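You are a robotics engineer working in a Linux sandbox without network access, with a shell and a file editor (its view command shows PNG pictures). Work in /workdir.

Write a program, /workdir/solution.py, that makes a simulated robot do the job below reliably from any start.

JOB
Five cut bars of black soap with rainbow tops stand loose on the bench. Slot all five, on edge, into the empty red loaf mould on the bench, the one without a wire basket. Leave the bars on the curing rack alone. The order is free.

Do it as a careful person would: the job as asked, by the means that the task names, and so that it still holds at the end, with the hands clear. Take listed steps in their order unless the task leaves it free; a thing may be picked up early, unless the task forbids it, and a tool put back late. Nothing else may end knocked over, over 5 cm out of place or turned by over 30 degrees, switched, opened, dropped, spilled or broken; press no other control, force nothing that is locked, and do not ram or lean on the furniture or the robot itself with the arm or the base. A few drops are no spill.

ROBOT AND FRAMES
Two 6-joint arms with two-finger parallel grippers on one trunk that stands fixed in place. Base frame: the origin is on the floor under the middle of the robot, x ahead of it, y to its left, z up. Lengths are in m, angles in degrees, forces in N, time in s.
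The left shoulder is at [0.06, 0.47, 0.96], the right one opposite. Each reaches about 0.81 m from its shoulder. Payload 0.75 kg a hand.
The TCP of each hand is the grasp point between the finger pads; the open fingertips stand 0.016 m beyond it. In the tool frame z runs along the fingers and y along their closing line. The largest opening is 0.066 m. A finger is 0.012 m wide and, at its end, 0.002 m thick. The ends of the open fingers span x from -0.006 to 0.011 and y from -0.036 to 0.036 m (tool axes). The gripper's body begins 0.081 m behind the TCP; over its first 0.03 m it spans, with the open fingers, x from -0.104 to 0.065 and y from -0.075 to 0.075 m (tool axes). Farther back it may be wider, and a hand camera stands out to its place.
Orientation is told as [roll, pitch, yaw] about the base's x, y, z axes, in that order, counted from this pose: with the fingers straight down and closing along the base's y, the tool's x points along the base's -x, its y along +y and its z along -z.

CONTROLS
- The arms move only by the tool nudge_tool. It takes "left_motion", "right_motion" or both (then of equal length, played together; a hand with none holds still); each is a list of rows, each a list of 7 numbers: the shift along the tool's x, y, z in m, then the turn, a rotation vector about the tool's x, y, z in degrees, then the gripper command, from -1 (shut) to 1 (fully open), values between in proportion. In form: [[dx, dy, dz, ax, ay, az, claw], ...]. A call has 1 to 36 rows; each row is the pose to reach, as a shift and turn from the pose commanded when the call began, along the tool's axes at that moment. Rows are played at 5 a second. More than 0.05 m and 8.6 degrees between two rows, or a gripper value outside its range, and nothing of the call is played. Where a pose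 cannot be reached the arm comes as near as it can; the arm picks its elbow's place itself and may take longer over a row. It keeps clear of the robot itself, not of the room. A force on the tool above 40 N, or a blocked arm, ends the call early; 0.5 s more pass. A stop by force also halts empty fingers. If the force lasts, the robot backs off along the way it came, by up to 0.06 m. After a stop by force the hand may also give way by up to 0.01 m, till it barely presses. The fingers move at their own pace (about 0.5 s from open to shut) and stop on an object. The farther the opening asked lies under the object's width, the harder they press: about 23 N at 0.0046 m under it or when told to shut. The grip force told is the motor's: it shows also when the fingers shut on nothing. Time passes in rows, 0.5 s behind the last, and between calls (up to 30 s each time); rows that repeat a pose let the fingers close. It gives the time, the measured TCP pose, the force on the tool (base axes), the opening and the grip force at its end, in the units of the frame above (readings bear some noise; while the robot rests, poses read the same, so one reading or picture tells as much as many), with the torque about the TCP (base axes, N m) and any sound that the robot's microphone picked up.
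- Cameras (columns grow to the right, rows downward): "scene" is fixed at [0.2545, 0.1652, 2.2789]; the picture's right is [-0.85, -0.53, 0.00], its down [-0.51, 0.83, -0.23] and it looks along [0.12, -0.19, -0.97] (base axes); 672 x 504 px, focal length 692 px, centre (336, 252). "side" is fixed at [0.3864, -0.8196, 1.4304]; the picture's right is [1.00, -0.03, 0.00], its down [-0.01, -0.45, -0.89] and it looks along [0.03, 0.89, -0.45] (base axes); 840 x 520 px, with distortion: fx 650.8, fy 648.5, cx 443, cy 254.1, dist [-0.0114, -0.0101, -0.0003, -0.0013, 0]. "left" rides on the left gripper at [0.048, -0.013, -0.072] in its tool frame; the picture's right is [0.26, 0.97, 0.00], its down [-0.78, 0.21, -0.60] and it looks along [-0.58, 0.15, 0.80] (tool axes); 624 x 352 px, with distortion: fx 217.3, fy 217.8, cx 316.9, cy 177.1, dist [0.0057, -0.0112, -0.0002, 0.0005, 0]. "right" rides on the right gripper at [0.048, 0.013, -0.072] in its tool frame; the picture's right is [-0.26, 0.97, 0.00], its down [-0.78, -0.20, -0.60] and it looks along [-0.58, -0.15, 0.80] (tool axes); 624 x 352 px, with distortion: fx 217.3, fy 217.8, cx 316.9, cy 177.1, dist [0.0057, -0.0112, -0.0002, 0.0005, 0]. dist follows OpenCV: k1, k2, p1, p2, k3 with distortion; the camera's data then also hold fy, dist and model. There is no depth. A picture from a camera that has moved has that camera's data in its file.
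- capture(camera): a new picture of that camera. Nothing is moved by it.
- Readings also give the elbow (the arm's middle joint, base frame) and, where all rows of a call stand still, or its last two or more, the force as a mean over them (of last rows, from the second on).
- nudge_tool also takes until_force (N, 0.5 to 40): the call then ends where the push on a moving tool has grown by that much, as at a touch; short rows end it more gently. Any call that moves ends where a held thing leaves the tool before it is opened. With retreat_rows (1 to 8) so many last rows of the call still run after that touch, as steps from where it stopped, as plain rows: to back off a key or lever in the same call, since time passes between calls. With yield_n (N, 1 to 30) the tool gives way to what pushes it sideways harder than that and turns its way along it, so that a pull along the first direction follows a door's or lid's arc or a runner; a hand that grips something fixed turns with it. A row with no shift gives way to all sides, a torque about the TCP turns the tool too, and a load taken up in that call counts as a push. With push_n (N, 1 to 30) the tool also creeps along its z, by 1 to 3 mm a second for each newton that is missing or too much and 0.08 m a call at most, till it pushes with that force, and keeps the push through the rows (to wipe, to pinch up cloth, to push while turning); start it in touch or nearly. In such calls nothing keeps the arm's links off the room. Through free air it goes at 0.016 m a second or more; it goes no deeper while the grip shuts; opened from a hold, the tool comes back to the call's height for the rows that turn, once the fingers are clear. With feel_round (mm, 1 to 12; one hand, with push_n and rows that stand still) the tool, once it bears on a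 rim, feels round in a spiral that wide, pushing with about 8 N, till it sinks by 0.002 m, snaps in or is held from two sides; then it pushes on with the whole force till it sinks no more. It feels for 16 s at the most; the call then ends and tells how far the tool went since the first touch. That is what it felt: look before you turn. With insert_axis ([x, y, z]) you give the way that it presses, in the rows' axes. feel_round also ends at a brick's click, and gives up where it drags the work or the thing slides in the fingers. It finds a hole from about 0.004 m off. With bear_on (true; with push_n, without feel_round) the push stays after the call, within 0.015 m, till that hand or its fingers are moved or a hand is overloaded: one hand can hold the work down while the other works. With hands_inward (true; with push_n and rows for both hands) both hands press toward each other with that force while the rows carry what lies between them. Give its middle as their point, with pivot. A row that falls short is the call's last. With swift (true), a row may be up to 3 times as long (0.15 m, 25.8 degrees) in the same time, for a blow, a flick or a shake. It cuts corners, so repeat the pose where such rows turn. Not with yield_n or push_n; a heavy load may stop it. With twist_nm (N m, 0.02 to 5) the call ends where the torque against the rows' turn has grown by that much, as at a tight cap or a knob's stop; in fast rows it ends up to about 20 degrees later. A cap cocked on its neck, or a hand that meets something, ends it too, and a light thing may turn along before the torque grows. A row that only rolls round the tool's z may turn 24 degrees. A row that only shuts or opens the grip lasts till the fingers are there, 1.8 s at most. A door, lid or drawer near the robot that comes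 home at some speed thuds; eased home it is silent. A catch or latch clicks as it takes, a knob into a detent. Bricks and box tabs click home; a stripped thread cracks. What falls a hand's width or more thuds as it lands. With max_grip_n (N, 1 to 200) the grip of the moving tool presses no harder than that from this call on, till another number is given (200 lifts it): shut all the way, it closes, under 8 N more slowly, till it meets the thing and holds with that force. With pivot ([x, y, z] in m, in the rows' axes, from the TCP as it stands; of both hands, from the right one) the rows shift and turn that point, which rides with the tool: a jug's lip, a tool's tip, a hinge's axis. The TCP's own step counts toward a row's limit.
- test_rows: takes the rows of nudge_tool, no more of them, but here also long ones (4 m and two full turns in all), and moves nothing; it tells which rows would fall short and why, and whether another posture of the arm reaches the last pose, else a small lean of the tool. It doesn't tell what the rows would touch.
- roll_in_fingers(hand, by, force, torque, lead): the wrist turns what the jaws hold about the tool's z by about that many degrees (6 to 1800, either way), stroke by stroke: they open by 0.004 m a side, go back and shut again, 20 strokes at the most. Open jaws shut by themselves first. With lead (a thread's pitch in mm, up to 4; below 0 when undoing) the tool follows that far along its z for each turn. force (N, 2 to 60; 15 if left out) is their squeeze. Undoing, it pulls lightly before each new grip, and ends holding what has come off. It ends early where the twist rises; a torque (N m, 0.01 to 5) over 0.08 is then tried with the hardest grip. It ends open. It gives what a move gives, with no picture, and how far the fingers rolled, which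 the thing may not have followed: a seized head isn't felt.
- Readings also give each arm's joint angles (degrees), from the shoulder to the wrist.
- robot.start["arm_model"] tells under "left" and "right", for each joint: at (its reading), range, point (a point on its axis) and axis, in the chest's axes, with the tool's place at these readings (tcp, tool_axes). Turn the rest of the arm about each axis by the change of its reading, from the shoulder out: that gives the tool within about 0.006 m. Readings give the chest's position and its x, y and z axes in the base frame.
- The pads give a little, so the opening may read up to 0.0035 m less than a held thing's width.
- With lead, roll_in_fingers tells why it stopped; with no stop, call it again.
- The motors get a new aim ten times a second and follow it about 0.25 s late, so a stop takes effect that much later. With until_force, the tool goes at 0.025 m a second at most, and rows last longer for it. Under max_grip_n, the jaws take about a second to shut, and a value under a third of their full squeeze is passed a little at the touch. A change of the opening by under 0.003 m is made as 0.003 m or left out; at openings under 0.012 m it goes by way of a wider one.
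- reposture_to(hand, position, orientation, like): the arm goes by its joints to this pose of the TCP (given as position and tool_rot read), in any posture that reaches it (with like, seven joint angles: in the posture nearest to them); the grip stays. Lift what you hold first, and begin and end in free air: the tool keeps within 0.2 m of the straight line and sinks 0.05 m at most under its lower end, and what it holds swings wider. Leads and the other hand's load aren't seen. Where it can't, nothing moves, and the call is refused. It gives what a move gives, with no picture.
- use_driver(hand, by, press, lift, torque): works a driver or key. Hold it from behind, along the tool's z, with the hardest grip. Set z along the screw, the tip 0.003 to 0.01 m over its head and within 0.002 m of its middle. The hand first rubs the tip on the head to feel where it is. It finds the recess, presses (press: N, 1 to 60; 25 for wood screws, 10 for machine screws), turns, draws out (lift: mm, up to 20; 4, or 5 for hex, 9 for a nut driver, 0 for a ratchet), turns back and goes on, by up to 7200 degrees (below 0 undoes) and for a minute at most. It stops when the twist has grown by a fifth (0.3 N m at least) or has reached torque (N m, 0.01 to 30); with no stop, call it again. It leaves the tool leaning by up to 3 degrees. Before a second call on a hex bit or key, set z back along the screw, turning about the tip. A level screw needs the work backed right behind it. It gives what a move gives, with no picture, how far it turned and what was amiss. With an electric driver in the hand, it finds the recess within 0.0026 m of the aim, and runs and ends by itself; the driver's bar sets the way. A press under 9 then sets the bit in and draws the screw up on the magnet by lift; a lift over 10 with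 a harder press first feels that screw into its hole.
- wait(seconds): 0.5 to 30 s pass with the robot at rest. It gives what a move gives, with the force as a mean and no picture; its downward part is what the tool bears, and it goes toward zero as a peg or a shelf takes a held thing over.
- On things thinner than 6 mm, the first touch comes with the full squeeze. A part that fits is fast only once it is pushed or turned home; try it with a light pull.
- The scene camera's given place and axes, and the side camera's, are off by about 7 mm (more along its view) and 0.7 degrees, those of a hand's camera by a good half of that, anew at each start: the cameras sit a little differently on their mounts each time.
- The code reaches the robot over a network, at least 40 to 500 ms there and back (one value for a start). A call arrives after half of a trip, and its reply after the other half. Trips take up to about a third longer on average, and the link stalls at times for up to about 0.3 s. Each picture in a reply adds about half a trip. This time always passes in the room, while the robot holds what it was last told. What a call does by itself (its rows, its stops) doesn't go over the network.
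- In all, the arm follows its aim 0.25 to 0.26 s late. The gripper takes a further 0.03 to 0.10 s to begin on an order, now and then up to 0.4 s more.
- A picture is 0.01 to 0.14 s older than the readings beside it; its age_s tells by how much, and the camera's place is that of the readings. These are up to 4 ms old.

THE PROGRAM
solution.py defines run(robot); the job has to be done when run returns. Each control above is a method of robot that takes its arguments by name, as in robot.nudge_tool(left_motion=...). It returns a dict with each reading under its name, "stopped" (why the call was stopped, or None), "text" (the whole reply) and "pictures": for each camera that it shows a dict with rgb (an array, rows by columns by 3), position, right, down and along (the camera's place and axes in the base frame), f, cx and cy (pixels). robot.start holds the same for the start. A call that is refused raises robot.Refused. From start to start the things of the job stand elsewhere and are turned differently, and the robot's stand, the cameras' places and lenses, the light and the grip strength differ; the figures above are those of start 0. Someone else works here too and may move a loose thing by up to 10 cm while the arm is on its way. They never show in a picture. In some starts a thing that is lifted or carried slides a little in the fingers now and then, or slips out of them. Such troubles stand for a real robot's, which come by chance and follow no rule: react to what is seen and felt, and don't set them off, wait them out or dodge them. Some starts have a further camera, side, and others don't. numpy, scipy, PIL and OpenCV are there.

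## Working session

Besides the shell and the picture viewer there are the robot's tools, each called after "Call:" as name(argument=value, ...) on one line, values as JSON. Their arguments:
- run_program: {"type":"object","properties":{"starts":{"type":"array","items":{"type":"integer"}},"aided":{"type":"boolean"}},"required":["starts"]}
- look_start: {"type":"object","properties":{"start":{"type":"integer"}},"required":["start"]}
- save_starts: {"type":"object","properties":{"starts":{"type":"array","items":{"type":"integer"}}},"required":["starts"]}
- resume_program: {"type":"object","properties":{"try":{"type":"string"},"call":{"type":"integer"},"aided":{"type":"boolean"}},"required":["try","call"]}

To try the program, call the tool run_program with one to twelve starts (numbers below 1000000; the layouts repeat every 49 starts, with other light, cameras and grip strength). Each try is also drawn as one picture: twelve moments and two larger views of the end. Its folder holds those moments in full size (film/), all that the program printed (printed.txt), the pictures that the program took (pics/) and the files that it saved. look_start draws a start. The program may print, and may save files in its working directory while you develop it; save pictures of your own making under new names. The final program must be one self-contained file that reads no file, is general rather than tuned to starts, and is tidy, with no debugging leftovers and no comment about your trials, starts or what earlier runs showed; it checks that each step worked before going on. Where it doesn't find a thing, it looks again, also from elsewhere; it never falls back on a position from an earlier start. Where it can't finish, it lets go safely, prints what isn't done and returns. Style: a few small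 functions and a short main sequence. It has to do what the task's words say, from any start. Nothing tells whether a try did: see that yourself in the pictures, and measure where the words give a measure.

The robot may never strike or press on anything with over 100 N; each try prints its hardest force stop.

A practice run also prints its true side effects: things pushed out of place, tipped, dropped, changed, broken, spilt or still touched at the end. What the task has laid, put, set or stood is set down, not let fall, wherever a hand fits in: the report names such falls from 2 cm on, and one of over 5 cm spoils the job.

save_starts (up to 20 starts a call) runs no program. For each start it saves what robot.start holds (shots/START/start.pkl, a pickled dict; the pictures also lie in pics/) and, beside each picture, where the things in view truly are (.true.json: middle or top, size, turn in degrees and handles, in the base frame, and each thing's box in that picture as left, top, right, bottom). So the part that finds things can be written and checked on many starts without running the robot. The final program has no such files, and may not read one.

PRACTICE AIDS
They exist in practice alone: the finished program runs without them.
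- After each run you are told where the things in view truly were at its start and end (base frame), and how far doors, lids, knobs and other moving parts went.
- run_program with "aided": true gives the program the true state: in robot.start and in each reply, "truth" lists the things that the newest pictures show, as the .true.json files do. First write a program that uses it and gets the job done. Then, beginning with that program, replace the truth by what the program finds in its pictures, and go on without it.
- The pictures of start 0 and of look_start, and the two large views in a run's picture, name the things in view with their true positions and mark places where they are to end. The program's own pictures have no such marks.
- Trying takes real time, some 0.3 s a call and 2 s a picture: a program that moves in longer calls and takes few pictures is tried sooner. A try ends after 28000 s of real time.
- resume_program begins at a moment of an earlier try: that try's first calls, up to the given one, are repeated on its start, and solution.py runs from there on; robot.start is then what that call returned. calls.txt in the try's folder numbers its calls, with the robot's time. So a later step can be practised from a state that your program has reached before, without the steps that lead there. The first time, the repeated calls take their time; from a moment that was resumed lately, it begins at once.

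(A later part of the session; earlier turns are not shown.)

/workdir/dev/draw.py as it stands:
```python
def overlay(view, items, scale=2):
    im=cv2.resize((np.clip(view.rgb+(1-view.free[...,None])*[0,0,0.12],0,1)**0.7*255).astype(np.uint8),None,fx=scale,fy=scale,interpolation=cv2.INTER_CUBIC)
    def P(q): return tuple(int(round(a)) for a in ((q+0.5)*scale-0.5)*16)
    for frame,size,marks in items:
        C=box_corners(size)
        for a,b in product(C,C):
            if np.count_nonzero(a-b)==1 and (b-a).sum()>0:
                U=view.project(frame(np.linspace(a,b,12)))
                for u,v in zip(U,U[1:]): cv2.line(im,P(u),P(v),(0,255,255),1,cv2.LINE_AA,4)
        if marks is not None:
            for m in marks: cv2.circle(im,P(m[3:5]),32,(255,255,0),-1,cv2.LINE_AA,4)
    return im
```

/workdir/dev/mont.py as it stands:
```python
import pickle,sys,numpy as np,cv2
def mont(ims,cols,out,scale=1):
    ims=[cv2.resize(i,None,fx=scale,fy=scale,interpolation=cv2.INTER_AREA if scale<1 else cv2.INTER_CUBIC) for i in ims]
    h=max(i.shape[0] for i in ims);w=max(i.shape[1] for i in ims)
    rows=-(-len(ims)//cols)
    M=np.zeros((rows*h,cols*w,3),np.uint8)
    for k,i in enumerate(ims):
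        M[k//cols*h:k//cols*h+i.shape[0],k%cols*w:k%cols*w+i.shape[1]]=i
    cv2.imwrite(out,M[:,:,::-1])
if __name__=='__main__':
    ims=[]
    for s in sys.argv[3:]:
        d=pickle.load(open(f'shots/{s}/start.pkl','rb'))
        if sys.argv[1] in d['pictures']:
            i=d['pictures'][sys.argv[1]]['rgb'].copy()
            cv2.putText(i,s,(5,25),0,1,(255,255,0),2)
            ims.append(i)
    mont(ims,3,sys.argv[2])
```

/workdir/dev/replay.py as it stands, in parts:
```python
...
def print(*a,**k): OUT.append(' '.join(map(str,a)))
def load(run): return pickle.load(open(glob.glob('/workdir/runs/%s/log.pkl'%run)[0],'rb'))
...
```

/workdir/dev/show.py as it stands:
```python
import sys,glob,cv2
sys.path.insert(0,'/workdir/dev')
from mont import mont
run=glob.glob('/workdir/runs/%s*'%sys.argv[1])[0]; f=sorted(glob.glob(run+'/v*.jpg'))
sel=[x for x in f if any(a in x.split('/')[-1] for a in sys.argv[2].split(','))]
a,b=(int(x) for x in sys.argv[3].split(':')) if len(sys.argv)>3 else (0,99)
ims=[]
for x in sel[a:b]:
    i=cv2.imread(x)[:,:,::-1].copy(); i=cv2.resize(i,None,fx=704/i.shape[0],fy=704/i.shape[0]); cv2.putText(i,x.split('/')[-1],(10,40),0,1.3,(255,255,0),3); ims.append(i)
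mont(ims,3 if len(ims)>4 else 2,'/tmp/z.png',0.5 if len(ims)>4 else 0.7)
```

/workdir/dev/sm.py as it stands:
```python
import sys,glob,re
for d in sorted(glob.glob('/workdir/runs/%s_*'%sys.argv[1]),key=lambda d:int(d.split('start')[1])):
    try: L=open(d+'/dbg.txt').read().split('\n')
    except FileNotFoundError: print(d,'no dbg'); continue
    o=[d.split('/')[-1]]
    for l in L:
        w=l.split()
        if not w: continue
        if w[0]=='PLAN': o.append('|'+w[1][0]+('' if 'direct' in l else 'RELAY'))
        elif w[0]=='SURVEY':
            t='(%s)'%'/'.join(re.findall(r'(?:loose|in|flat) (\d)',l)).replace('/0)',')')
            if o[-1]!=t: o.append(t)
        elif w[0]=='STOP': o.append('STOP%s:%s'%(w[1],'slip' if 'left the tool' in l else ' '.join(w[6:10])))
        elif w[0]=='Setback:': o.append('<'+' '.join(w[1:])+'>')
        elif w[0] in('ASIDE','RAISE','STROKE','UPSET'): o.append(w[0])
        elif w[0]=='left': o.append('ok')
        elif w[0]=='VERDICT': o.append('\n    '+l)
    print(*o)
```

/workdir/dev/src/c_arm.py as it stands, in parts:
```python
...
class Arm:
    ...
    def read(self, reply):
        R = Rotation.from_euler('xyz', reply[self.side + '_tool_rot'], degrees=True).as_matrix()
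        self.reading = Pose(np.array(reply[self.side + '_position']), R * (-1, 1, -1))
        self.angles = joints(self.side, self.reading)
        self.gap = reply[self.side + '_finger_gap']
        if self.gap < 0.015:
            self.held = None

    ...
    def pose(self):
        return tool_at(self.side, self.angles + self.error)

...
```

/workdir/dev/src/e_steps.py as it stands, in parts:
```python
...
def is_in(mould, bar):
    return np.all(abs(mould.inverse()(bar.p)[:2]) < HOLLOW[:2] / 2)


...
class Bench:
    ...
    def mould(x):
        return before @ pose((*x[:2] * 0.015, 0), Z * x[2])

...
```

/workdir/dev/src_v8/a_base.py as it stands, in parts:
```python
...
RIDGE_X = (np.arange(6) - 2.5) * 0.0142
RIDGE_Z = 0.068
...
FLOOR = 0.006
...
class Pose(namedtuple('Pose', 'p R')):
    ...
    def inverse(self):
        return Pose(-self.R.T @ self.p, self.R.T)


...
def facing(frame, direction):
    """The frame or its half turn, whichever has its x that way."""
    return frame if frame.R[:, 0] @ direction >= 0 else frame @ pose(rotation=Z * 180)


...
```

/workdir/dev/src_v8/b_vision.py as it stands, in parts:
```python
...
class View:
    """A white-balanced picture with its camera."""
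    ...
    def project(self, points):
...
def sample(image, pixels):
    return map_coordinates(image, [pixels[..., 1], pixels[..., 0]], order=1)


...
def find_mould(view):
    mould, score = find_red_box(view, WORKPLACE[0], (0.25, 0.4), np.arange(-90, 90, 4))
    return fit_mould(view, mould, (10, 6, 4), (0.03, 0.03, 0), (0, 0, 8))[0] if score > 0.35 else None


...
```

Call:
run_program(starts=[98,105,108,119,121,132,136,141,142,144,146,134], aided=true)

```text
start 98: the program ran to its end; ended at 533 s after 239 calls; force stops 0; side effects: none; picture: runs/044_start98/film.png
truly, at the start (base frame, m): bar of rainbow soap middle [0.428, 0.269, 0.936], turned 47.0 degrees; spare mould top [0.499, -0.043, 0.906], turned -177.0 degrees; bar of rainbow soap middle [0.425, -0.18, 0.936], turned -57.0 degrees; bar of rainbow soap middle [0.432, 0.138, 0.936], turned 50.0 degrees; bar of rainbow soap middle [0.441, -0.327, 0.936], turned -154.0 degrees; bar of rainbow soap middle [0.578, -0.286, 0.936], turned 17.0 degrees; empty loaf mould middle [0.499, -0.043, 0.947], turned -177.0 degrees
truly, at the end (base frame, m): bar of rainbow soap middle [0.404, -0.043, 0.942], turned 93.0 degrees; bar of rainbow soap middle [0.542, -0.039, 0.942], turned -88.0 degrees; bar of rainbow soap middle [0.451, -0.042, 0.942], turned 92.0 degrees; bar of rainbow soap middle [0.516, -0.04, 0.942], turned 92.0 degrees; bar of rainbow soap middle [0.49, -0.04, 0.942], turned 92.0 degrees; batch card middle [0.455, 0.945, 0.9], turned 0.0 degrees
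truly, parts that move: key of the stick blender slides from 0 (shut) to 3 (open) mm: -0 at the start, -0 to -0 on the way, -0 at the end; kitchen scale tare button slides from 0 (shut) to 2 (open) mm: -0 at the start, -0 to -0 on the way, -0 at the end; dial turns from 0 (shut) to 355 (open) degrees: 0 at the start, 0 to 0 on the way, 0 at the end; top left drawer unit drawer slides from 0 (shut) to 475 (open) mm: 0 at the start, 0 to 0 on the way, 0 at the end
All five bars are on edge in the mould.

start 105: the program ran to its end; ended at 485 s after 229 calls; force stops 0; side effects: none; picture: runs/044_start105/film.png
truly, at the start (base frame, m): bar of rainbow soap middle [0.33, 0.389, 0.936], turned -117.0 degrees; spare mould top [0.362, 0.094, 0.906], turned 165.0 degrees; bar of rainbow soap middle [0.25, -0.118, 0.936], turned -133.0 degrees; bar of rainbow soap middle [0.381, 0.257, 0.936], turned 94.0 degrees; bar of rainbow soap middle [0.361, -0.166, 0.936], turned -28.0 degrees; bar of rainbow soap middle [0.353, -0.053, 0.936], turned 42.0 degrees; empty loaf mould middle [0.362, 0.094, 0.947], turned 165.0 degrees; pink spatula spoon middle [0.562, 0.358, 0.904], turned -47.0 degrees; kitchen scale tare button middle [0.574, 0.47, 0.919], slid to -0.0 (shut 0.0, open 0.002); wire basket middle [0.714, 0.102, 0.957], turned -79.0 degrees; rainbow soap loaf middle [0.715, 0.1, 0.952]
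truly, at the end (base frame, m): bar of rainbow soap middle [0.41, 0.084, 0.942], turned 75.0 degrees; bar of rainbow soap middle [0.318, 0.107, 0.942], turned -105.0 degrees; bar of rainbow soap middle [0.455, 0.072, 0.942], turned 76.0 degrees; bar of rainbow soap middle [0.271, 0.12, 0.942], turned -104.0 degrees; bar of rainbow soap middle [0.362, 0.096, 0.942], turned 75.0 degrees; washing-up liquid middle [0.3, -0.905, 1.006], turned -110.0 degrees; stick blender middle [0.57, 0.81, 1.07], turned -90.0 degrees; batch card middle [0.305, 1.095, 0.9], turned 0.0 degrees
truly, parts that move: kitchen scale tare button slides from 0 (shut) to 2 (open) mm: -0 at the start, -0 to -0 on the way, -0 at the end; dial turns from 0 (shut) to 355 (open) degrees: 0 at the start, 0 to 0 on the way, 0 at the end; microwave door turns from 0 (shut) to 100 (open) degrees: 0 at the start, 0 to 0 on the way, 0 at the end; key of the stick blender slides from 0 (shut) to 3 (open) mm: -0 at the start, -0 to -0 on the way, -0 at the end
All five bars are on edge in the mould.

start 108: the program ran to its end; ended at 817 s after 350 calls; force stops 0; side effects: none; picture: runs/044_start108/film.png
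truly, at the start (base frame, m): bar of rainbow soap middle [0.363, 0.241, 0.936], turned -66.0 degrees; spare mould top [0.416, 0.056, 0.906], turned -20.0 degrees; bar of rainbow soap middle [0.349, -0.222, 0.936], turned 135.0 degrees; bar of rainbow soap middle [0.486, 0.233, 0.936], turned 88.0 degrees; bar of rainbow soap middle [0.417, -0.114, 0.936], turned 65.0 degrees; bar of rainbow soap middle [0.502, -0.166, 0.936], turned 114.0 degrees; empty loaf mould middle [0.416, 0.056, 0.947], turned -20.0 degrees
truly, at the end (base frame, m): bar of rainbow soap middle [0.474, 0.037, 0.942], turned -110.0 degrees; bar of rainbow soap middle [0.325, 0.09, 0.942], turned -110.0 degrees; bar of rainbow soap middle [0.439, 0.049, 0.942], turned 70.0 degrees; bar of rainbow soap middle [0.405, 0.06, 0.942], turned 71.0 degrees; bar of rainbow soap middle [0.37, 0.073, 0.942], turned 71.0 degrees; lid middle [0.35, -0.955, 1.106], turned -110.0 degrees; washing-up liquid middle [0.35, -0.955, 1.006], turned -110.0 degrees; soap trimming middle [0.423, -0.774, 0.906], turned -18.0 degrees; soap trimming middle [0.418, -0.863, 0.905], turned 76.0 degrees; soap trimming middle [0.452, -0.731, 0.904], turned -65.0 degrees; soap trimming middle [0.451, -0.817, 0.904], turned 29.0 degrees; batch card middle [0.355, 1.045, 0.9], turned 0.0 degrees
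truly, parts that move: kitchen scale tare button slides from 0 (shut) to 2 (open) mm: -0 at the start, -0 to -0 on the way, -0 at the end; top left drawer unit drawer slides from 0 (shut) to 475 (open) mm: 0 at the start, 0 to 0 on the way, 0 at the end; top right drawer unit drawer slides from 0 (shut) to 475 (open) mm: 0 at the start, 0 to 0 on the way, 0 at the end; microwave door turns from 0 (shut) to 100 (open) degrees: 0 at the start, 0 to 0 on the way, 0 at the end; key of the stick blender slides from 0 (shut) to 3 (open) mm: -0 at the start, -0 to -0 on the way, -0 at the end; dial turns from 0 (shut) to 355 (open) degrees: 0 at the start, 0 to 0 on the way, 0 at the end
All five bars are on edge in the mould.

start 119: the program ran to its end; ended at 411 s after 202 calls; force stops 1, the hardest at 40 N; side effects: none; picture: runs/044_start119/film.png
truly, at the start (base frame, m): bar of rainbow soap middle [0.25, 0.245, 0.936], turned -68.0 degrees; spare mould top [0.385, -0.05, 0.906], turned 0.0 degrees; bar of rainbow soap middle [0.368, -0.303, 0.936], turned -172.0 degrees; bar of rainbow soap middle [0.411, 0.031, 0.936], turned -5.0 degrees; bar of rainbow soap middle [0.341, -0.204, 0.936], turned 76.0 degrees; bar of rainbow soap middle [0.533, -0.15, 0.936], turned -174.0 degrees; empty loaf mould middle [0.385, -0.05, 0.947], turned 0.0 degrees; pink spatula spoon middle [0.562, 0.208, 0.904], turned -47.0 degrees; cup of green batter middle [0.67, -0.375, 0.95], turned -80.0 degrees; kitchen scale tare button middle [0.574, 0.32, 0.919], slid to -0.0 (shut 0.0, open 0.002); teal spatula spoon middle [0.63, -0.475, 0.904], turned 6.0 degrees; swirl stick middle [0.63, -0.525, 0.903], turned 1.0 degrees
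truly, at the end (base frame, m): bar of rainbow soap middle [0.289, -0.052, 0.942], turned 89.0 degrees; spare mould top [0.386, -0.054, 0.906], turned -1.0 degrees; bar of rainbow soap middle [0.432, -0.055, 0.942], turned -91.0 degrees; bar of rainbow soap middle [0.338, -0.053, 0.942], turned -90.0 degrees; bar of rainbow soap middle [0.478, -0.056, 0.942], turned 89.0 degrees; bar of rainbow soap middle [0.387, -0.054, 0.942], turned -91.0 degrees; soap trimming middle [0.373, -0.874, 0.906], turned -18.0 degrees; soap trimming middle [0.403, -0.831, 0.904], turned -65.0 degrees; lid middle [0.3, -1.055, 1.106], turned -110.0 degrees; soap trimming middle [0.401, -0.917, 0.904], turned 29.0 degrees; washing-up liquid middle [0.3, -1.055, 1.006], turned -110.0 degrees; soap trimming middle [0.368, -0.963, 0.905], turned 76.0 degrees; stick blender middle [0.57, 0.66, 1.07], turned -90.0 degrees; sponge middle [0.555, -0.79, 0.916]
truly, parts that move: kitchen scale tare button slides from 0 (shut) to 2 (open) mm: -0 at the start, -0 to -0 on the way, -0 at the end; dial turns from 0 (shut) to 355 (open) degrees: 0 at the start, 0 to 0 on the way, 0 at the end; microwave door turns from 0 (shut) to 100 (open) degrees: 0 at the start, 0 to 0 on the way, 0 at the end; top left drawer unit drawer slides from 0 (shut) to 475 (open) mm: 0 at the start, 0 to 0 on the way, 0 at the end
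All five bars are on edge in the mould.

start 121: the program ran to its end; ended at 1098 s after 475 calls; force stops 0; side effects: none; picture: runs/044_start121/film.png
truly, at the start (base frame, m): bar of rainbow soap middle [0.391, 0.431, 0.936], turned 154.0 degrees; spare mould top [0.457, 0.139, 0.906], turned -9.0 degrees; bar of rainbow soap middle [0.382, -0.027, 0.936], turned 143.0 degrees; bar of rainbow soap middle [0.393, 0.339, 0.936], turned -103.0 degrees; bar of rainbow soap middle [0.394, -0.117, 0.936], turned -136.0 degrees; bar of rainbow soap middle [0.517, -0.082, 0.936], turned -151.0 degrees; empty loaf mould middle [0.457, 0.139, 0.947], turned -9.0 degrees; pink spatula spoon middle [0.612, 0.408, 0.904], turned -47.0 degrees; kitchen scale tare button middle [0.624, 0.52, 0.919], slid to -0.0 (shut 0.0, open 0.002)
truly, at the end (base frame, m): bar of rainbow soap middle [0.482, 0.139, 0.942], turned 82.0 degrees; spare mould top [0.458, 0.142, 0.906], turned -8.0 degrees; bar of rainbow soap middle [0.364, 0.155, 0.942], turned -98.0 degrees; bar of rainbow soap middle [0.522, 0.133, 0.942], turned 82.0 degrees; bar of rainbow soap middle [0.414, 0.148, 0.942], turned -98.0 degrees; bar of rainbow soap middle [0.447, 0.143, 0.942], turned -98.0 degrees; washing-up liquid middle [0.35, -0.855, 1.006], turned -110.0 degrees; soap trimming middle [0.418, -0.763, 0.905], turned 76.0 degrees; soap trimming middle [0.423, -0.674, 0.906], turned -18.0 degrees; soap trimming middle [0.451, -0.717, 0.904], turned 29.0 degrees; soap trimming middle [0.452, -0.631, 0.904], turned -65.0 degrees; key of the stick blender middle [0.595, 0.86, 1.208], slid to -0.0 (shut 0.0, open 0.003)
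truly, parts that move: kitchen scale tare button slides from 0 (shut) to 2 (open) mm: -0 at the start, -0 to -0 on the way, -0 at the end; key of the stick blender slides from 0 (shut) to 3 (open) mm: -0 at the start, -0 to -0 on the way, -0 at the end; top right drawer unit drawer slides from 0 (shut) to 475 (open) mm: 0 at the start, 0 to 0 on the way, 0 at the end; microwave door turns from 0 (shut) to 100 (open) degrees: 0 at the start, 0 to 0 on the way, 0 at the end; microwave power dial turns from 0 (shut) to 180 (open) degrees: 180 at the start, 180 to 180 on the way, 180 at the end; dial turns from 0 (shut) to 355 (open) degrees: 0 at the start, 0 to 0 on the way, 0 at the end; second right drawer unit drawer slides from 0 (shut) to 475 (open) mm: 0 at the start, 0 to 0 on the way, 0 at the end
All five bars are on edge in the mould.

start 132: the program ran to its end; ended at 484 s after 230 calls; force stops 0; side effects: none; picture: runs/044_start132/film.png
truly, at the start (base frame, m): bar of rainbow soap middle [0.364, 0.201, 0.936], turned 157.0 degrees; spare mould top [0.485, 0.1, 0.906], turned 0.0 degrees; bar of rainbow soap middle [0.417, -0.175, 0.936], turned -52.0 degrees; bar of rainbow soap middle [0.496, 0.32, 0.936], turned -145.0 degrees; bar of rainbow soap middle [0.445, -0.051, 0.936], turned -171.0 degrees; bar of rainbow soap middle [0.548, -0.025, 0.936], turned 59.0 degrees; empty loaf mould middle [0.485, 0.1, 0.947], turned 0.0 degrees
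truly, at the end (base frame, m): bar of rainbow soap middle [0.551, 0.102, 0.942], turned 91.0 degrees; bar of rainbow soap middle [0.387, 0.099, 0.942], turned -89.0 degrees; bar of rainbow soap middle [0.513, 0.101, 0.942], turned 91.0 degrees; bar of rainbow soap middle [0.478, 0.101, 0.942], turned 92.0 degrees; bar of rainbow soap middle [0.44, 0.1, 0.942], turned 91.0 degrees; lid middle [0.4, -0.905, 1.106], turned -110.0 degrees; washing-up liquid middle [0.4, -0.905, 1.006], turned -110.0 degrees; soap trimming middle [0.468, -0.813, 0.905], turned 76.0 degrees; soap trimming middle [0.473, -0.724, 0.906], turned -18.0 degrees; soap trimming middle [0.501, -0.767, 0.904], turned 29.0 degrees; soap trimming middle [0.503, -0.681, 0.904], turned -65.0 degrees
truly, parts that move: top right drawer unit drawer slides from 0 (shut) to 475 (open) mm: 0 at the start, 0 to 0 on the way, 0 at the end; kitchen scale tare button slides from 0 (shut) to 2 (open) mm: -0 at the start, -0 to -0 on the way, -0 at the end; key of the stick blender slides from 0 (shut) to 3 (open) mm: -0 at the start, -0 to -0 on the way, -0 at the end; microwave door turns from 0 (shut) to 100 (open) degrees: 0 at the start, 0 to 0 on the way, 0 at the end; top left drawer unit drawer slides from 0 (shut) to 475 (open) mm: 0 at the start, 0 to 0 on the way, 0 at the end
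All five bars are on edge in the mould.

start 136: the program ran to its end; ended at 879 s after 337 calls; force stops 0; side effects: none; picture: runs/044_start136/film.png
truly, at the start (base frame, m): bar of rainbow soap middle [0.351, 0.137, 0.936], turned -108.0 degrees; spare mould top [0.491, -0.028, 0.906], turned 15.0 degrees; bar of rainbow soap middle [0.395, -0.166, 0.936], turned 175.0 degrees; bar of rainbow soap middle [0.487, 0.238, 0.936], turned 89.0 degrees; bar of rainbow soap middle [0.325, -0.311, 0.936], turned 158.0 degrees; bar of rainbow soap middle [0.524, -0.222, 0.936], turned -7.0 degrees; empty loaf mould middle [0.491, -0.028, 0.947], turned 15.0 degrees; pink spatula spoon middle [0.612, 0.208, 0.904], turned -47.0 degrees
truly, at the end (base frame, m): bar of rainbow soap middle [0.447, -0.04, 0.942], turned -74.0 degrees; bar of rainbow soap middle [0.505, -0.025, 0.942], turned 105.0 degrees; bar of rainbow soap middle [0.48, -0.032, 0.942], turned 105.0 degrees; bar of rainbow soap middle [0.398, -0.263, 0.913], turned 180.0 degrees; bar of rainbow soap middle [0.53, -0.018, 0.942], turned 105.0 degrees; batch card middle [0.355, 0.945, 0.9], turned 0.0 degrees; rubber stamp middle [0.49, 0.945, 0.939], turned -90.0 degrees; key of the stick blender middle [0.595, 0.66, 1.208], slid to -0.0 (shut 0.0, open 0.003)
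truly, parts that move: key of the stick blender slides from 0 (shut) to 3 (open) mm: -0 at the start, -0 to -0 on the way, -0 at the end; dial turns from 0 (shut) to 355 (open) degrees: 0 at the start, 0 to 0 on the way, 0 at the end; top left drawer unit drawer slides from 0 (shut) to 475 (open) mm: 0 at the start, 0 to 0 on the way, 0 at the end; top right drawer unit drawer slides from 0 (shut) to 475 (open) mm: 0 at the start, 0 to 0 on the way, 0 at the end; kitchen scale tare button slides from 0 (shut) to 2 (open) mm: -0 at the start, -0 to -0 on the way, -0 at the end; microwave door turns from 0 (shut) to 100 (open) degrees: 0 at the start, 0 to 0 on the way, 0 at the end; hot plate stir dial turns from 0 (shut) to 180 (open) degrees: 0 at the start, 0 to 0 on the way, 0 at the end
All five bars are on edge in the mould.

start 141: the program crashed; ended at 304 s after 136 calls; force stops 0; side effects: rainbow bar is still touched; picture: runs/044_start141/film.png
truly, at the start (base frame, m): bar of rainbow soap middle [0.312, 0.323, 0.936], turned -118.0 degrees; spare mould top [0.481, 0.096, 0.906], turned 10.0 degrees; bar of rainbow soap middle [0.433, -0.054, 0.936], turned -161.0 degrees; bar of rainbow soap middle [0.411, 0.289, 0.936], turned -158.0 degrees; bar of rainbow soap middle [0.367, -0.214, 0.936], turned -77.0 degrees; bar of rainbow soap middle [0.544, -0.253, 0.936], turned -59.0 degrees; empty loaf mould middle [0.481, 0.096, 0.947], turned 10.0 degrees; pink spatula spoon middle [0.612, 0.308, 0.904], turned -47.0 degrees; kitchen scale tare button middle [0.624, 0.42, 0.919], slid to -0.0 (shut 0.0, open 0.002)
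truly, at the end (base frame, m): bar of rainbow soap middle [0.543, 0.11, 0.942], turned 101.0 degrees; spare mould top [0.481, 0.098, 0.906], turned 11.0 degrees; bar of rainbow soap middle [0.352, -0.065, 0.936], turned -46.0 degrees; bar of rainbow soap middle [0.506, 0.102, 0.942], turned 101.0 degrees; bar of rainbow soap middle [0.367, -0.214, 0.936], turned -77.0 degrees; bar of rainbow soap middle [0.544, -0.253, 0.936], turned -59.0 degrees; empty loaf mould middle [0.481, 0.098, 0.947], turned 11.0 degrees; cup of green batter middle [0.72, -0.275, 0.95], turned -80.0 degrees; wire basket middle [0.764, 0.052, 0.957], turned -79.0 degrees; rainbow soap loaf middle [0.765, 0.05, 0.952]; loaf mould middle [0.765, 0.05, 0.953], turned -79.0 degrees
truly, parts that move: kitchen scale tare button slides from 0 (shut) to 2 (open) mm: -0 at the start, -0 to -0 on the way, -0 at the end; key of the stick blender slides from 0 (shut) to 3 (open) mm: -0 at the start, -0 to -0 on the way, -0 at the end; top left drawer unit drawer slides from 0 (shut) to 475 (open) mm: 0 at the start, 0 to 0 on the way, 0 at the end; dial turns from 0 (shut) to 355 (open) degrees: 0 at the start, 0 to 0 on the way, 0 at the end; top right drawer unit drawer slides from 0 (shut) to 475 (open) mm: 0 at the start, 0 to 0 on the way, 0 at the end; microwave door turns from 0 (shut) to 100 (open) degrees: 0 at the start, 0 to 0 on the way, 0 at the end; trigger of the thermometer slides from 0 (shut) to 5 (open) mm: -0 at the start, -0 to -0 on the way, -0 at the end
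Traceback (most recent call last):
  File "solution.py", line 1246, in run
    setbacks = 0 if attempt(steps[setbacks // 2 % len(steps)], bench) else setbacks + 1
                    ~~~~~~~^^^^^^^^^^^^^^^^^^^^^^^^^^^^^^^^^^^^^^^^^^
  File "solution.py", line 1194, in attempt
    step(*arguments)
    ~~~~^^^^^^^^^^^^
  File "solution.py", line 1213, in slot_next
    pick(bench, arm, bar, grip)
    ~~~~^^^^^^^^^^^^^^^^^^^^^^^
  File "solution.py", line 1012, in pick
    arm.rise(slant_inward(bench, arm))
             ~~~~~~~~~~~~^^^^^^^^^^^^
  File "solution.py", line 802, in slant_inward
    bar = arm.pose @ arm.held
          ~~~~~~~~~^~~~~~~~~~
  File "solution.py", line 58, in __matmul__
    return Pose(self.p + self.R @ other.p, self.R @ other.R)
                                  ^^^^^^^
AttributeError: 'NoneType' object has no attribute 'p'

start 142: the program ran to its end; ended at 520 s after 232 calls; force stops 3, the hardest at 41 N; side effects: none; picture: runs/044_start142/film.png
truly, at the start (base frame, m): bar of rainbow soap middle [0.417, 0.264, 0.936], turned 29.0 degrees; spare mould top [0.485, 0.0, 0.906], turned 0.0 degrees; bar of rainbow soap middle [0.372, -0.279, 0.936], turned -114.0 degrees; bar of rainbow soap middle [0.458, 0.096, 0.936], turned 21.0 degrees; bar of rainbow soap middle [0.499, -0.273, 0.936], turned 85.0 degrees; bar of rainbow soap middle [0.566, -0.196, 0.936], turned 54.0 degrees; empty loaf mould middle [0.485, 0.0, 0.947], turned 0.0 degrees
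truly, at the end (base frame, m): bar of rainbow soap middle [0.445, -0.001, 0.942], turned 90.0 degrees; bar of rainbow soap middle [0.527, -0.001, 0.942], turned -90.0 degrees; bar of rainbow soap middle [0.389, -0.001, 0.942], turned -89.0 degrees; bar of rainbow soap middle [0.501, -0.001, 0.942], turned 90.0 degrees; bar of rainbow soap middle [0.475, -0.001, 0.942], turned 90.0 degrees; lid middle [0.4, -1.005, 1.106], turned -110.0 degrees; washing-up liquid middle [0.4, -1.005, 1.006], turned -110.0 degrees; soap trimming middle [0.473, -0.824, 0.906], turned -18.0 degrees; soap trimming middle [0.502, -0.781, 0.904], turned -65.0 degrees; soap trimming middle [0.468, -0.913, 0.905], turned 76.0 degrees; soap trimming middle [0.501, -0.867, 0.904], turned 29.0 degrees; batch card middle [0.405, 0.995, 0.9], turned 0.0 degrees
truly, parts that move: top left drawer unit drawer slides from 0 (shut) to 475 (open) mm: 0 at the start, 0 to 0 on the way, 0 at the end; kitchen scale tare button slides from 0 (shut) to 2 (open) mm: -0 at the start, -0 to -0 on the way, -0 at the end; key of the stick blender slides from 0 (shut) to 3 (open) mm: -0 at the start, -0 to -0 on the way, -0 at the end; dial turns from 0 (shut) to 355 (open) degrees: 0 at the start, 0 to 0 on the way, 0 at the end; microwave door turns from 0 (shut) to 100 (open) degrees: 0 at the start, 0 to 0 on the way, 0 at the end
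All five bars are on edge in the mould.

start 144: the program ran to its end; ended at 442 s after 215 calls; force stops 0; side effects: none; picture: runs/044_start144/film.png
truly, at the start (base frame, m): bar of rainbow soap middle [0.304, 0.112, 0.936], turned -65.0 degrees; spare mould top [0.488, -0.119, 0.906], turned 80.0 degrees; bar of rainbow soap middle [0.244, -0.222, 0.936], turned -74.0 degrees; bar of rainbow soap middle [0.388, 0.162, 0.936], turned 103.0 degrees; bar of rainbow soap middle [0.323, -0.29, 0.936], turned -82.0 degrees; bar of rainbow soap middle [0.414, -0.352, 0.936], turned 126.0 degrees; key of the stick blender middle [0.545, 0.66, 1.208], slid to -0.0 (shut 0.0, open 0.003); stick blender middle [0.57, 0.66, 1.07], turned -90.0 degrees; empty loaf mould middle [0.488, -0.119, 0.947], turned 80.0 degrees; kitchen scale tare button middle [0.574, 0.32, 0.919], slid to -0.0 (shut 0.0, open 0.002); mixing pitcher middle [0.654, 0.555, 0.978], turned -10.0 degrees; kitchen scale middle [0.66, 0.375, 0.909], turned -90.0 degrees; pink spatula spoon middle [0.562, 0.208, 0.904], turned -47.0 degrees; cup of green batter middle [0.67, -0.375, 0.95], turned -80.0 degrees; dial middle [0.6, 0.78, 0.948], turned to 0.0 degrees (shut 0.0, open 355.0); kitchen timer middle [0.6, 0.78, 0.917], turned -80.0 degrees
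truly, at the end (base frame, m): bar of rainbow soap middle [0.479, -0.161, 0.942], turned 170.0 degrees; bar of rainbow soap middle [0.498, -0.055, 0.942], turned 170.0 degrees; bar of rainbow soap middle [0.471, -0.213, 0.942], turned -10.0 degrees; bar of rainbow soap middle [0.491, -0.091, 0.942], turned -10.0 degrees; bar of rainbow soap middle [0.485, -0.129, 0.942], turned 170.0 degrees; soap trimming middle [0.373, -0.874, 0.906], turned -18.0 degrees; batch card middle [0.305, 0.945, 0.9], turned 0.0 degrees; soap trimming middle [0.403, -0.831, 0.904], turned -65.0 degrees; washing-up liquid middle [0.3, -1.055, 1.006], turned -110.0 degrees; soap trimming middle [0.401, -0.917, 0.904], turned 29.0 degrees; soap trimming middle [0.368, -0.963, 0.905], turned 76.0 degrees; rubber stamp middle [0.44, 0.945, 0.939], turned -90.0 degrees; key of the stick blender middle [0.545, 0.66, 1.208], slid to -0.0 (shut 0.0, open 0.003); stick blender middle [0.57, 0.66, 1.07], turned -90.0 degrees
truly, parts that move: key of the stick blender slides from 0 (shut) to 3 (open) mm: -0 at the start, -0 to -0 on the way, -0 at the end; kitchen scale tare button slides from 0 (shut) to 2 (open) mm: -0 at the start, -0 to -0 on the way, -0 at the end; dial turns from 0 (shut) to 355 (open) degrees: 0 at the start, 0 to 0 on the way, 0 at the end; microwave door turns from 0 (shut) to 100 (open) degrees: 0 at the start, 0 to 0 on the way, 0 at the end; hot plate stir dial turns from 0 (shut) to 180 (open) degrees: 0 at the start, 0 to 0 on the way, 0 at the end
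All five bars are on edge in the mould.

start 146: the program ran to its end; ended at 483 s after 221 calls; force stops 0; side effects: none; picture: runs/044_start146/film.png
truly, at the start (base frame, m): bar of rainbow soap middle [0.428, 0.315, 0.936], turned -116.0 degrees; spare mould top [0.421, 0.161, 0.906], turned 163.0 degrees; bar of rainbow soap middle [0.317, -0.094, 0.936], turned -86.0 degrees; bar of rainbow soap middle [0.383, 0.404, 0.936], turned -165.0 degrees; bar of rainbow soap middle [0.392, -0.045, 0.936], turned -177.0 degrees; bar of rainbow soap middle [0.502, -0.067, 0.936], turned -92.0 degrees; empty loaf mould middle [0.421, 0.161, 0.947], turned 163.0 degrees; pink spatula spoon middle [0.612, 0.408, 0.904], turned -47.0 degrees; kitchen scale tare button middle [0.624, 0.52, 0.919], slid to -0.0 (shut 0.0, open 0.002)
truly, at the end (base frame, m): bar of rainbow soap middle [0.466, 0.148, 0.942], turned -107.0 degrees; bar of rainbow soap middle [0.377, 0.176, 0.942], turned -107.0 degrees; bar of rainbow soap middle [0.421, 0.162, 0.942], turned 73.0 degrees; bar of rainbow soap middle [0.512, 0.134, 0.942], turned 73.0 degrees; bar of rainbow soap middle [0.33, 0.19, 0.942], turned -107.0 degrees; soap trimming middle [0.423, -0.674, 0.906], turned -18.0 degrees; soap trimming middle [0.451, -0.717, 0.904], turned 29.0 degrees; soap trimming middle [0.452, -0.631, 0.904], turned -65.0 degrees
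truly, parts that move: kitchen scale tare button slides from 0 (shut) to 2 (open) mm: -0 at the start, -0 to -0 on the way, -0 at the end; key of the stick blender slides from 0 (shut) to 3 (open) mm: -0 at the start, -0 to -0 on the way, -0 at the end; top right drawer unit drawer slides from 0 (shut) to 475 (open) mm: 0 at the start, 0 to 0 on the way, 0 at the end; microwave door turns from 0 (shut) to 100 (open) degrees: 0 at the start, 0 to 0 on the way, 0 at the end
All five bars are on edge in the mould.

start 134: the program ran to its end; ended at 435 s after 203 calls; force stops 0; side effects: none; picture: runs/044_start134/film.png
truly, at the start (base frame, m): bar of rainbow soap middle [0.247, 0.166, 0.936], turned 106.0 degrees; spare mould top [0.449, 0.101, 0.906], turned -176.0 degrees; bar of rainbow soap middle [0.244, -0.12, 0.936], turned 110.0 degrees; bar of rainbow soap middle [0.292, 0.336, 0.936], turned -35.0 degrees; bar of rainbow soap middle [0.446, -0.042, 0.936], turned -10.0 degrees; bar of rainbow soap middle [0.522, -0.129, 0.936], turned -24.0 degrees; empty loaf mould middle [0.449, 0.101, 0.947], turned -176.0 degrees; pink spatula spoon middle [0.562, 0.308, 0.904], turned -47.0 degrees; kitchen scale tare button middle [0.574, 0.42, 0.919], slid to -0.0 (shut 0.0, open 0.002)
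truly, at the end (base frame, m): bar of rainbow soap middle [0.451, 0.103, 0.942], turned 94.0 degrees; spare mould top [0.449, 0.103, 0.906], turned -176.0 degrees; bar of rainbow soap middle [0.497, 0.107, 0.942], turned 94.0 degrees; bar of rainbow soap middle [0.403, 0.1, 0.942], turned 94.0 degrees; bar of rainbow soap middle [0.541, 0.111, 0.942], turned -86.0 degrees; bar of rainbow soap middle [0.352, 0.096, 0.942], turned 94.0 degrees; batch card middle [0.305, 1.045, 0.9], turned 0.0 degrees; key of the stick blender middle [0.545, 0.76, 1.208], slid to -0.0 (shut 0.0, open 0.003); stick blender middle [0.57, 0.76, 1.07], turned -90.0 degrees; rubber stamp middle [0.44, 1.045, 0.939], turned -90.0 degrees
truly, parts that move: kitchen scale tare button slides from 0 (shut) to 2 (open) mm: -0 at the start, -0 to -0 on the way, -0 at the end; key of the stick blender slides from 0 (shut) to 3 (open) mm: -0 at the start, -0 to -0 on the way, -0 at the end; dial turns from 0 (shut) to 355 (open) degrees: 0 at the start, 0 to 0 on the way, 0 at the end; microwave door turns from 0 (shut) to 100 (open) degrees: 0 at the start, 0 to 0 on the way, 0 at the end; top right drawer unit drawer slides from 0 (shut) to 475 (open) mm: 0 at the start, 0 to 0 on the way, 0 at the end; hot plate stir dial turns from 0 (shut) to 180 (open) degrees: 0 at the start, 0 to 0 on the way, 0 at the end; trigger of the thermometer slides from 0 (shut) to 5 (open) mm: -0 at the start, -0 to -0 on the way, -0 at the end
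All five bars are on edge in the mould.
```

```bash
cd /workdir/dev; python3 sm.py 044 | cut -c1-700
```

```text
044_start98 (5/0/0) |r ok (4/1/0) |r ok (3/2/0) |r ok (2/3/0) |l ok (1/3/0) |l ok (0/5/0) 
    VERDICT in-17/0/0 in-44/0/0 in47/0/0 in7/0/0 in94/0/0 mould moved [-1.  3.] -1.0
044_start105 (5/0/0) |l ok (4/1/0) |l ok (3/2/0) |l ok (2/3/0) |l ok (1/4/0) |rRELAY ASIDE (1/4/0) |l ok (0/5/0) 
    VERDICT in-48/0/0 in-94/0/0 in1/0/0 in46/0/0 in95/0/0 mould moved [1. 1.] 1.0
044_start108 (5/0/0) |l ok (4/1/0) |l ok (3/2/0) |rRELAY ASIDE (3/2/0) |l ok (2/3/0) |rRELAY ASIDE (2/3/0) |l STOP194:slip <the bar has slipped out> (2/3/0) |l ok (1/4/0) |rRELAY STOP246:slip <the bar has slipped out> (0/4/1) RAISE (1/4/0) |rRELAY ASIDE (1/4/0) |l ok (0/5/0) 
    VERDICT in-11/0/0 in-49/0/0 in-97/0/0 in24/0/0 in61/0/0 mould moved [0. 0.] 0.0
044_start119 (5/0/0) |r ok (4/1/0) |r ok (3/2/0) |r ok (2/3/0) |l STOP158:(left hand): the force ok (1/4/0) |l ok (0/5/0) 
    VERDICT in-48/0/0 in-97/0/0 in0/0/0 in46/0/0 in92/0/0 mould moved [ 1. -4.] -1.0
044_start121 (5/0/0) |l ok (4/1/0) |l ok (3/2/0) |l STOP109:slip <the bar has slipped out> (2/2/1) |rRELAY ASIDE (2/2/1) |l ok (1/3/1) |rRELAY ASIDE (1/3/1) |l ok (0/4/1) STROKE (0/4/1) STROKE (0/4/1) RAISE (1/4/0) |rRELAY ASIDE (1/4/0) |l ok (0/5/0) 
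    VERDICT in-11/0/0 in-44/0/0 in-94/0/0 in24/0/0 in64/0/0 mould moved [1. 3.] 1.0
044_start132 (5/0/0) |l ok (4/1/0) |l ok (3/2/0) |rRELAY ASIDE (3/2/0) |l ok (2/3/0) |l ok (1/4/0) |r ok (0/5/0) 
    VERDICT in-45/0/0 in-6/0/0 in-98/0/0 in27/0/0 in66/0/0 mould moved [0. 1.] 1.0
044_start134 (5/0/0) |l ok (4/1/0) |l ok (3/2/0) |l ok (2/3/0) |l ok (1/4/0) |r ok (0/5/0) 
    VERDICT in-1/0/0 in-48/0/0 in-92/0/0 in46/0/0 in97/0/0 mould moved [0. 2.] 0.0
044_start136 (5/0/0) |r STOP45:slip <the bar has slipped out> (4/0/1) |r ok (3/1/1) |r ok (2/2/1) |lRELAY ASIDE (2/2/1) |l ok (1/3/1) |r ok (0/5/0) 
    VERDICT OUT[0.398, -0.263, 0.913]/90 in-11/0/0 in-45/0/0 in14/0/0 in40/0/0 mould moved [ 0. -1.] 0.0
044_start141 (5/0/0) |l ok (4/1/0) |l ok (3/2/0) |rRELAY ASIDE (3/2/0) |l STOP135:slip
044_start142 (5/0/0) |r ok (4/1/0) |r ok (3/2/0) |r ok (2/3/0) |l ok (1/4/0) |l STOP183:(left hand): the force STOP186:(left hand): the force STOP189:(left hand): the force <the bar does not go down to the floor> <the slot is out of reach with this grip> <the slot is out of reach with this grip> ASIDE (1/4/0) |l ok (0/5/0) 
    VERDICT in-10/0/0 in-39/0/0 in-95/0/0 in16/0/0 in42/0/0 mould moved [ 0. -1.] 0.0
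044_start144 (5/0/0) |r ok (4/1/0) |r ok (3/2/0) |r ok (2/3/0) |r ok (1/4/0) |lRELAY ASIDE (1/4/0) |r ok (0/5/0) 
    VERDICT in-10/0/0 in-42/0/0 in-95/0/0 in28/0/0 in64/0/0 mould moved [-1.  0.] 0.0
044_start146 (5/0/0) |l ok (4/1/0) |l ok (3/2/0) |l ok (2/3/0) |l ok (1/4/0) |rRELAY ASIDE (1/4/0) |l ok (0/5/0) 
    VERDICT in-47/0/0 in-95/0/0 in0/0/0 in46/0/0 in95/0/0 mould moved [0. 1.] 0.0
```

```bash
cd /workdir/dev; grep SURVEY ../runs/044_start136/dbg.txt; ls ../runs/044_start136 | tail -12; python3 show.py 044_start136 scene -4:99
```

```text
SURVEY call 9 loose 5 in 0 flat 0 at []
SURVEY call 29 loose 5 in 0 flat 0 at []
SURVEY call 32 loose 5 in 0 flat 0 at []
SURVEY call 66 loose 4 in 0 flat 1 at []
SURVEY call 126 loose 3 in 1 flat 1 at [-5]
SURVEY call 183 loose 2 in 2 flat 1 at [-4 11]
SURVEY call 226 loose 2 in 2 flat 1 at [-4 11]
SURVEY call 282 loose 1 in 3 flat 1 at [-1 20 35]
SURVEY call 337 loose 0 in 5 flat 0 at [-45  -2  20  35  54]
v081_scene.jpg
v082_hover.jpg
v083_near.jpg
v084_take.jpg
v085_high.jpg
v086_low.jpg
v087_scene.jpg
v088_scene.jpg
v089_scene.jpg
v090_scene.jpg
v091_scene.jpg
v092_scene.jpg
```

View /tmp/z.png

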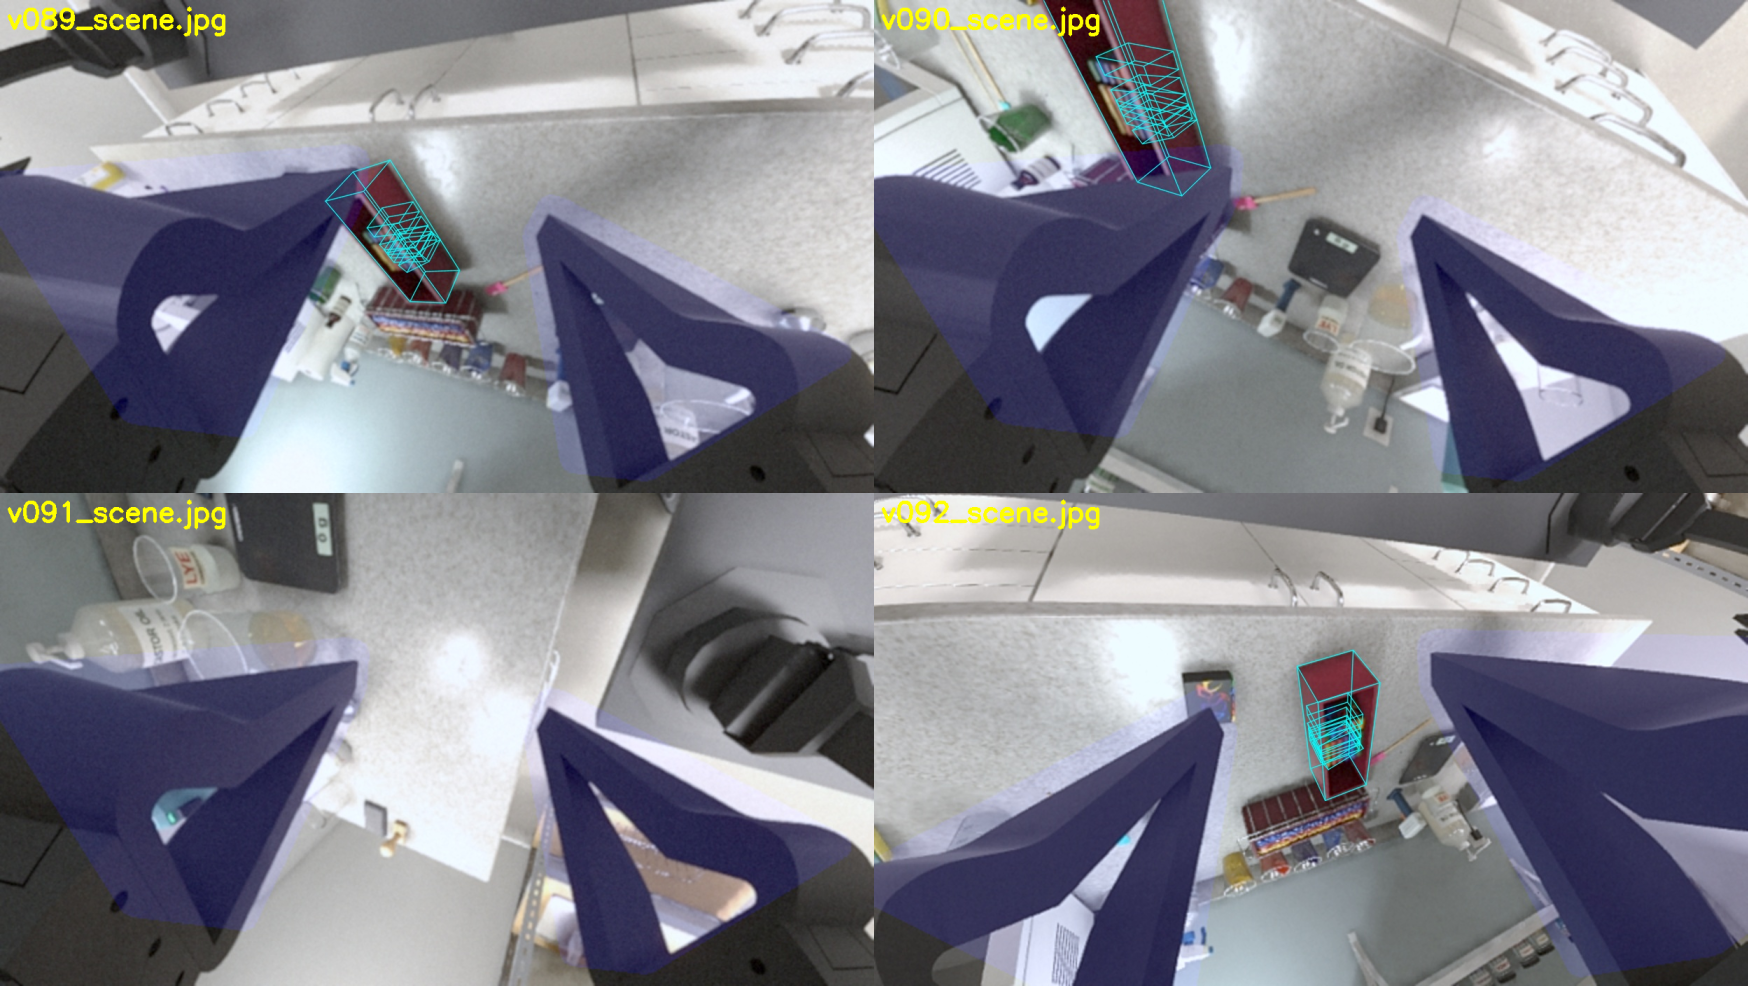

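```bash
cd /workdir/dev; cat replay.py; nproc; cat > t_in2.py <<'E'
exec(open('/workdir/dev/replay.py').read())
from multiprocessing import Pool
P=builtins.print
def profiles(view,mould):
    line=np.outer(np.arange(-0.14,0.14,0.001),X)+Z*(FLOOR+RIDGE_Z)
    return [np.max([np.mean([sample(c,view.project(mould(line+Y*(sign*x+off))))**0.5 for c,x in zip(view.ridges,RIDGE_X)],axis=0) for off in np.arange(-0.008,0.0081,0.002)],axis=0) for sign in (1,-1)]
def one(run):
    out=[]; L=load(run); seen=set(); M=None
    for i,(n,k,r) in enumerate(L):
        M=([t for t in r.get('truth',[]) if t['name']=='empty loaf mould'] or [M])[0]
        if n=='capture' and k['camera']=='scene' and 'truth' in r and M:
            F=pose(M['centre'],Z*M['yaw'])
            T=[t for t in r['truth'] if t['name'].startswith('bar of rain') and is_in(F,pose(t['centre'])) and t['centre'][2]>0.9]
            if len(T) in seen: continue
            seen.add(len(T)); v=View(r['pictures']['scene']); m=find_mould(v)
            if m:
                m=facing(m,F.R[:,0])
                out.append((run,i,sorted(F.inverse()(t['centre'])[0] for t in T if t['tilt']<20),profiles(v,m)))
    return out
runs=[r.split('/')[-2] for r in glob.glob('/workdir/runs/0[34][1-6]_*/log.pkl')]
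O=sum(Pool(2).map(one,runs),[])
pickle.dump(O,open('prof.pkl','wb'))
E
python3 t_in2.py; cat > t_in3.py <<'E'
import pickle,numpy as np
from scipy.ndimage import uniform_filter1d,label,find_objects
O=pickle.load(open('prof.pkl','rb'))
def count(prof,thr,w,add):
    out=[]
    for p in prof:
        for (s,) in find_objects(label(uniform_filter1d(p,w)>thr)[0]):
            n=int((s.stop-s.start+add)/26)
            out+=list(s.start+(s.stop-s.start)*(np.arange(n)+.5)/max(n,1)-140)
    return sorted(out)
for thr in (0.5,0.55,0.6,0.65,0.7,0.75):
  for w in (1,5):
    for add in (10,14,18):
        C=[count(o[3],thr,w,add) for o in O]; D=np.array([len(c)-len(o[2]) for c,o in zip(C,O)])
        E=np.concatenate([np.array(c)-np.array(o[2])*1e3 for c,o in zip(C,O) if len(c)==len(o[2])])
        print(thr,w,add,len(O),'under',(D<0).sum(),'over',(D>0).sum(),'err %.1f max %.1f'%(E.std(),abs(E).max()))
E
python3 t_in3.py
```

```text
import sys,pickle,glob,os,builtins
exec(''.join(open('/workdir/dev/'+f).read() for f in sorted('src/'+x for x in os.listdir('/workdir/dev/src'))+['draw.py','spy.py']))
OUT=[]
def print(*a,**k): OUT.append(' '.join(map(str,a)))
def load(run): return pickle.load(open(glob.glob('/workdir/runs/%s/log.pkl'%run)[0],'rb'))
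class Replay:
    Refused=KeyError
    def __init__(s,log): s.log=log; s.start=log[0][2]; s.n=0
    def __getattr__(s,name):
        def call(**k):
            s.n+=1; assert s.log[s.n][0]==name,(s.n,name,s.log[s.n][0]); return s.log[s.n][2]
        return call
2
0.5 1 10 239 under 2 over 0 err 1.8 max 6.4
0.5 1 14 239 under 2 over 0 err 1.8 max 6.4
0.5 1 18 239 under 1 over 3 err 1.8 max 6.4
0.5 5 10 239 under 2 over 0 err 1.8 max 6.4
0.5 5 14 239 under 1 over 0 err 1.8 max 6.4
0.5 5 18 239 under 1 over 13 err 1.8 max 6.4
0.55 1 10 239 under 2 over 0 err 1.8 max 6.4
0.55 1 14 239 under 2 over 0 err 1.8 max 6.4
0.55 1 18 239 under 1 over 1 err 1.8 max 6.4
0.55 5 10 239 under 2 over 0 err 1.8 max 6.4
0.55 5 14 239 under 2 over 0 err 1.8 max 6.4
0.55 5 18 239 under 1 over 4 err 1.8 max 6.4
0.6 1 10 239 under 2 over 0 err 1.8 max 6.4
0.6 1 14 239 under 2 over 0 err 1.8 max 6.4
0.6 1 18 239 under 1 over 0 err 1.8 max 6.4
0.6 5 10 239 under 2 over 0 err 1.8 max 6.4
0.6 5 14 239 under 2 over 0 err 1.8 max 6.4
0.6 5 18 239 under 2 over 1 err 1.8 max 6.4
0.65 1 10 239 under 2 over 0 err 1.7 max 6.4
0.65 1 14 239 under 2 over 0 err 1.7 max 6.4
0.65 1 18 239 under 2 over 0 err 1.7 max 6.4
0.65 5 10 239 under 2 over 0 err 1.8 max 6.4
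0.65 5 14 239 under 2 over 0 err 1.8 max 6.4
0.65 5 18 239 under 2 over 1 err 1.8 max 6.4
0.7 1 10 239 under 2 over 0 err 1.7 max 6.4
0.7 1 14 239 under 2 over 0 err 1.7 max 6.4
0.7 1 18 239 under 2 over 0 err 1.7 max 6.4
0.7 5 10 239 under 2 over 0 err 1.8 max 6.4
0.7 5 14 239 under 2 over 0 err 1.8 max 6.4
0.7 5 18 239 under 2 over 1 err 1.8 max 6.4
0.75 1 10 239 under 2 over 0 err 1.7 max 6.4
0.75 1 14 239 under 2 over 0 err 1.7 max 6.4
0.75 1 18 239 under 2 over 0 err 1.7 max 6.4
0.75 5 10 239 under 2 over 0 err 1.8 max 6.4
0.75 5 14 239 under 2 over 0 err 1.8 max 6.4
0.75 5 18 239 under 2 over 0 err 1.8 max 6.4
```

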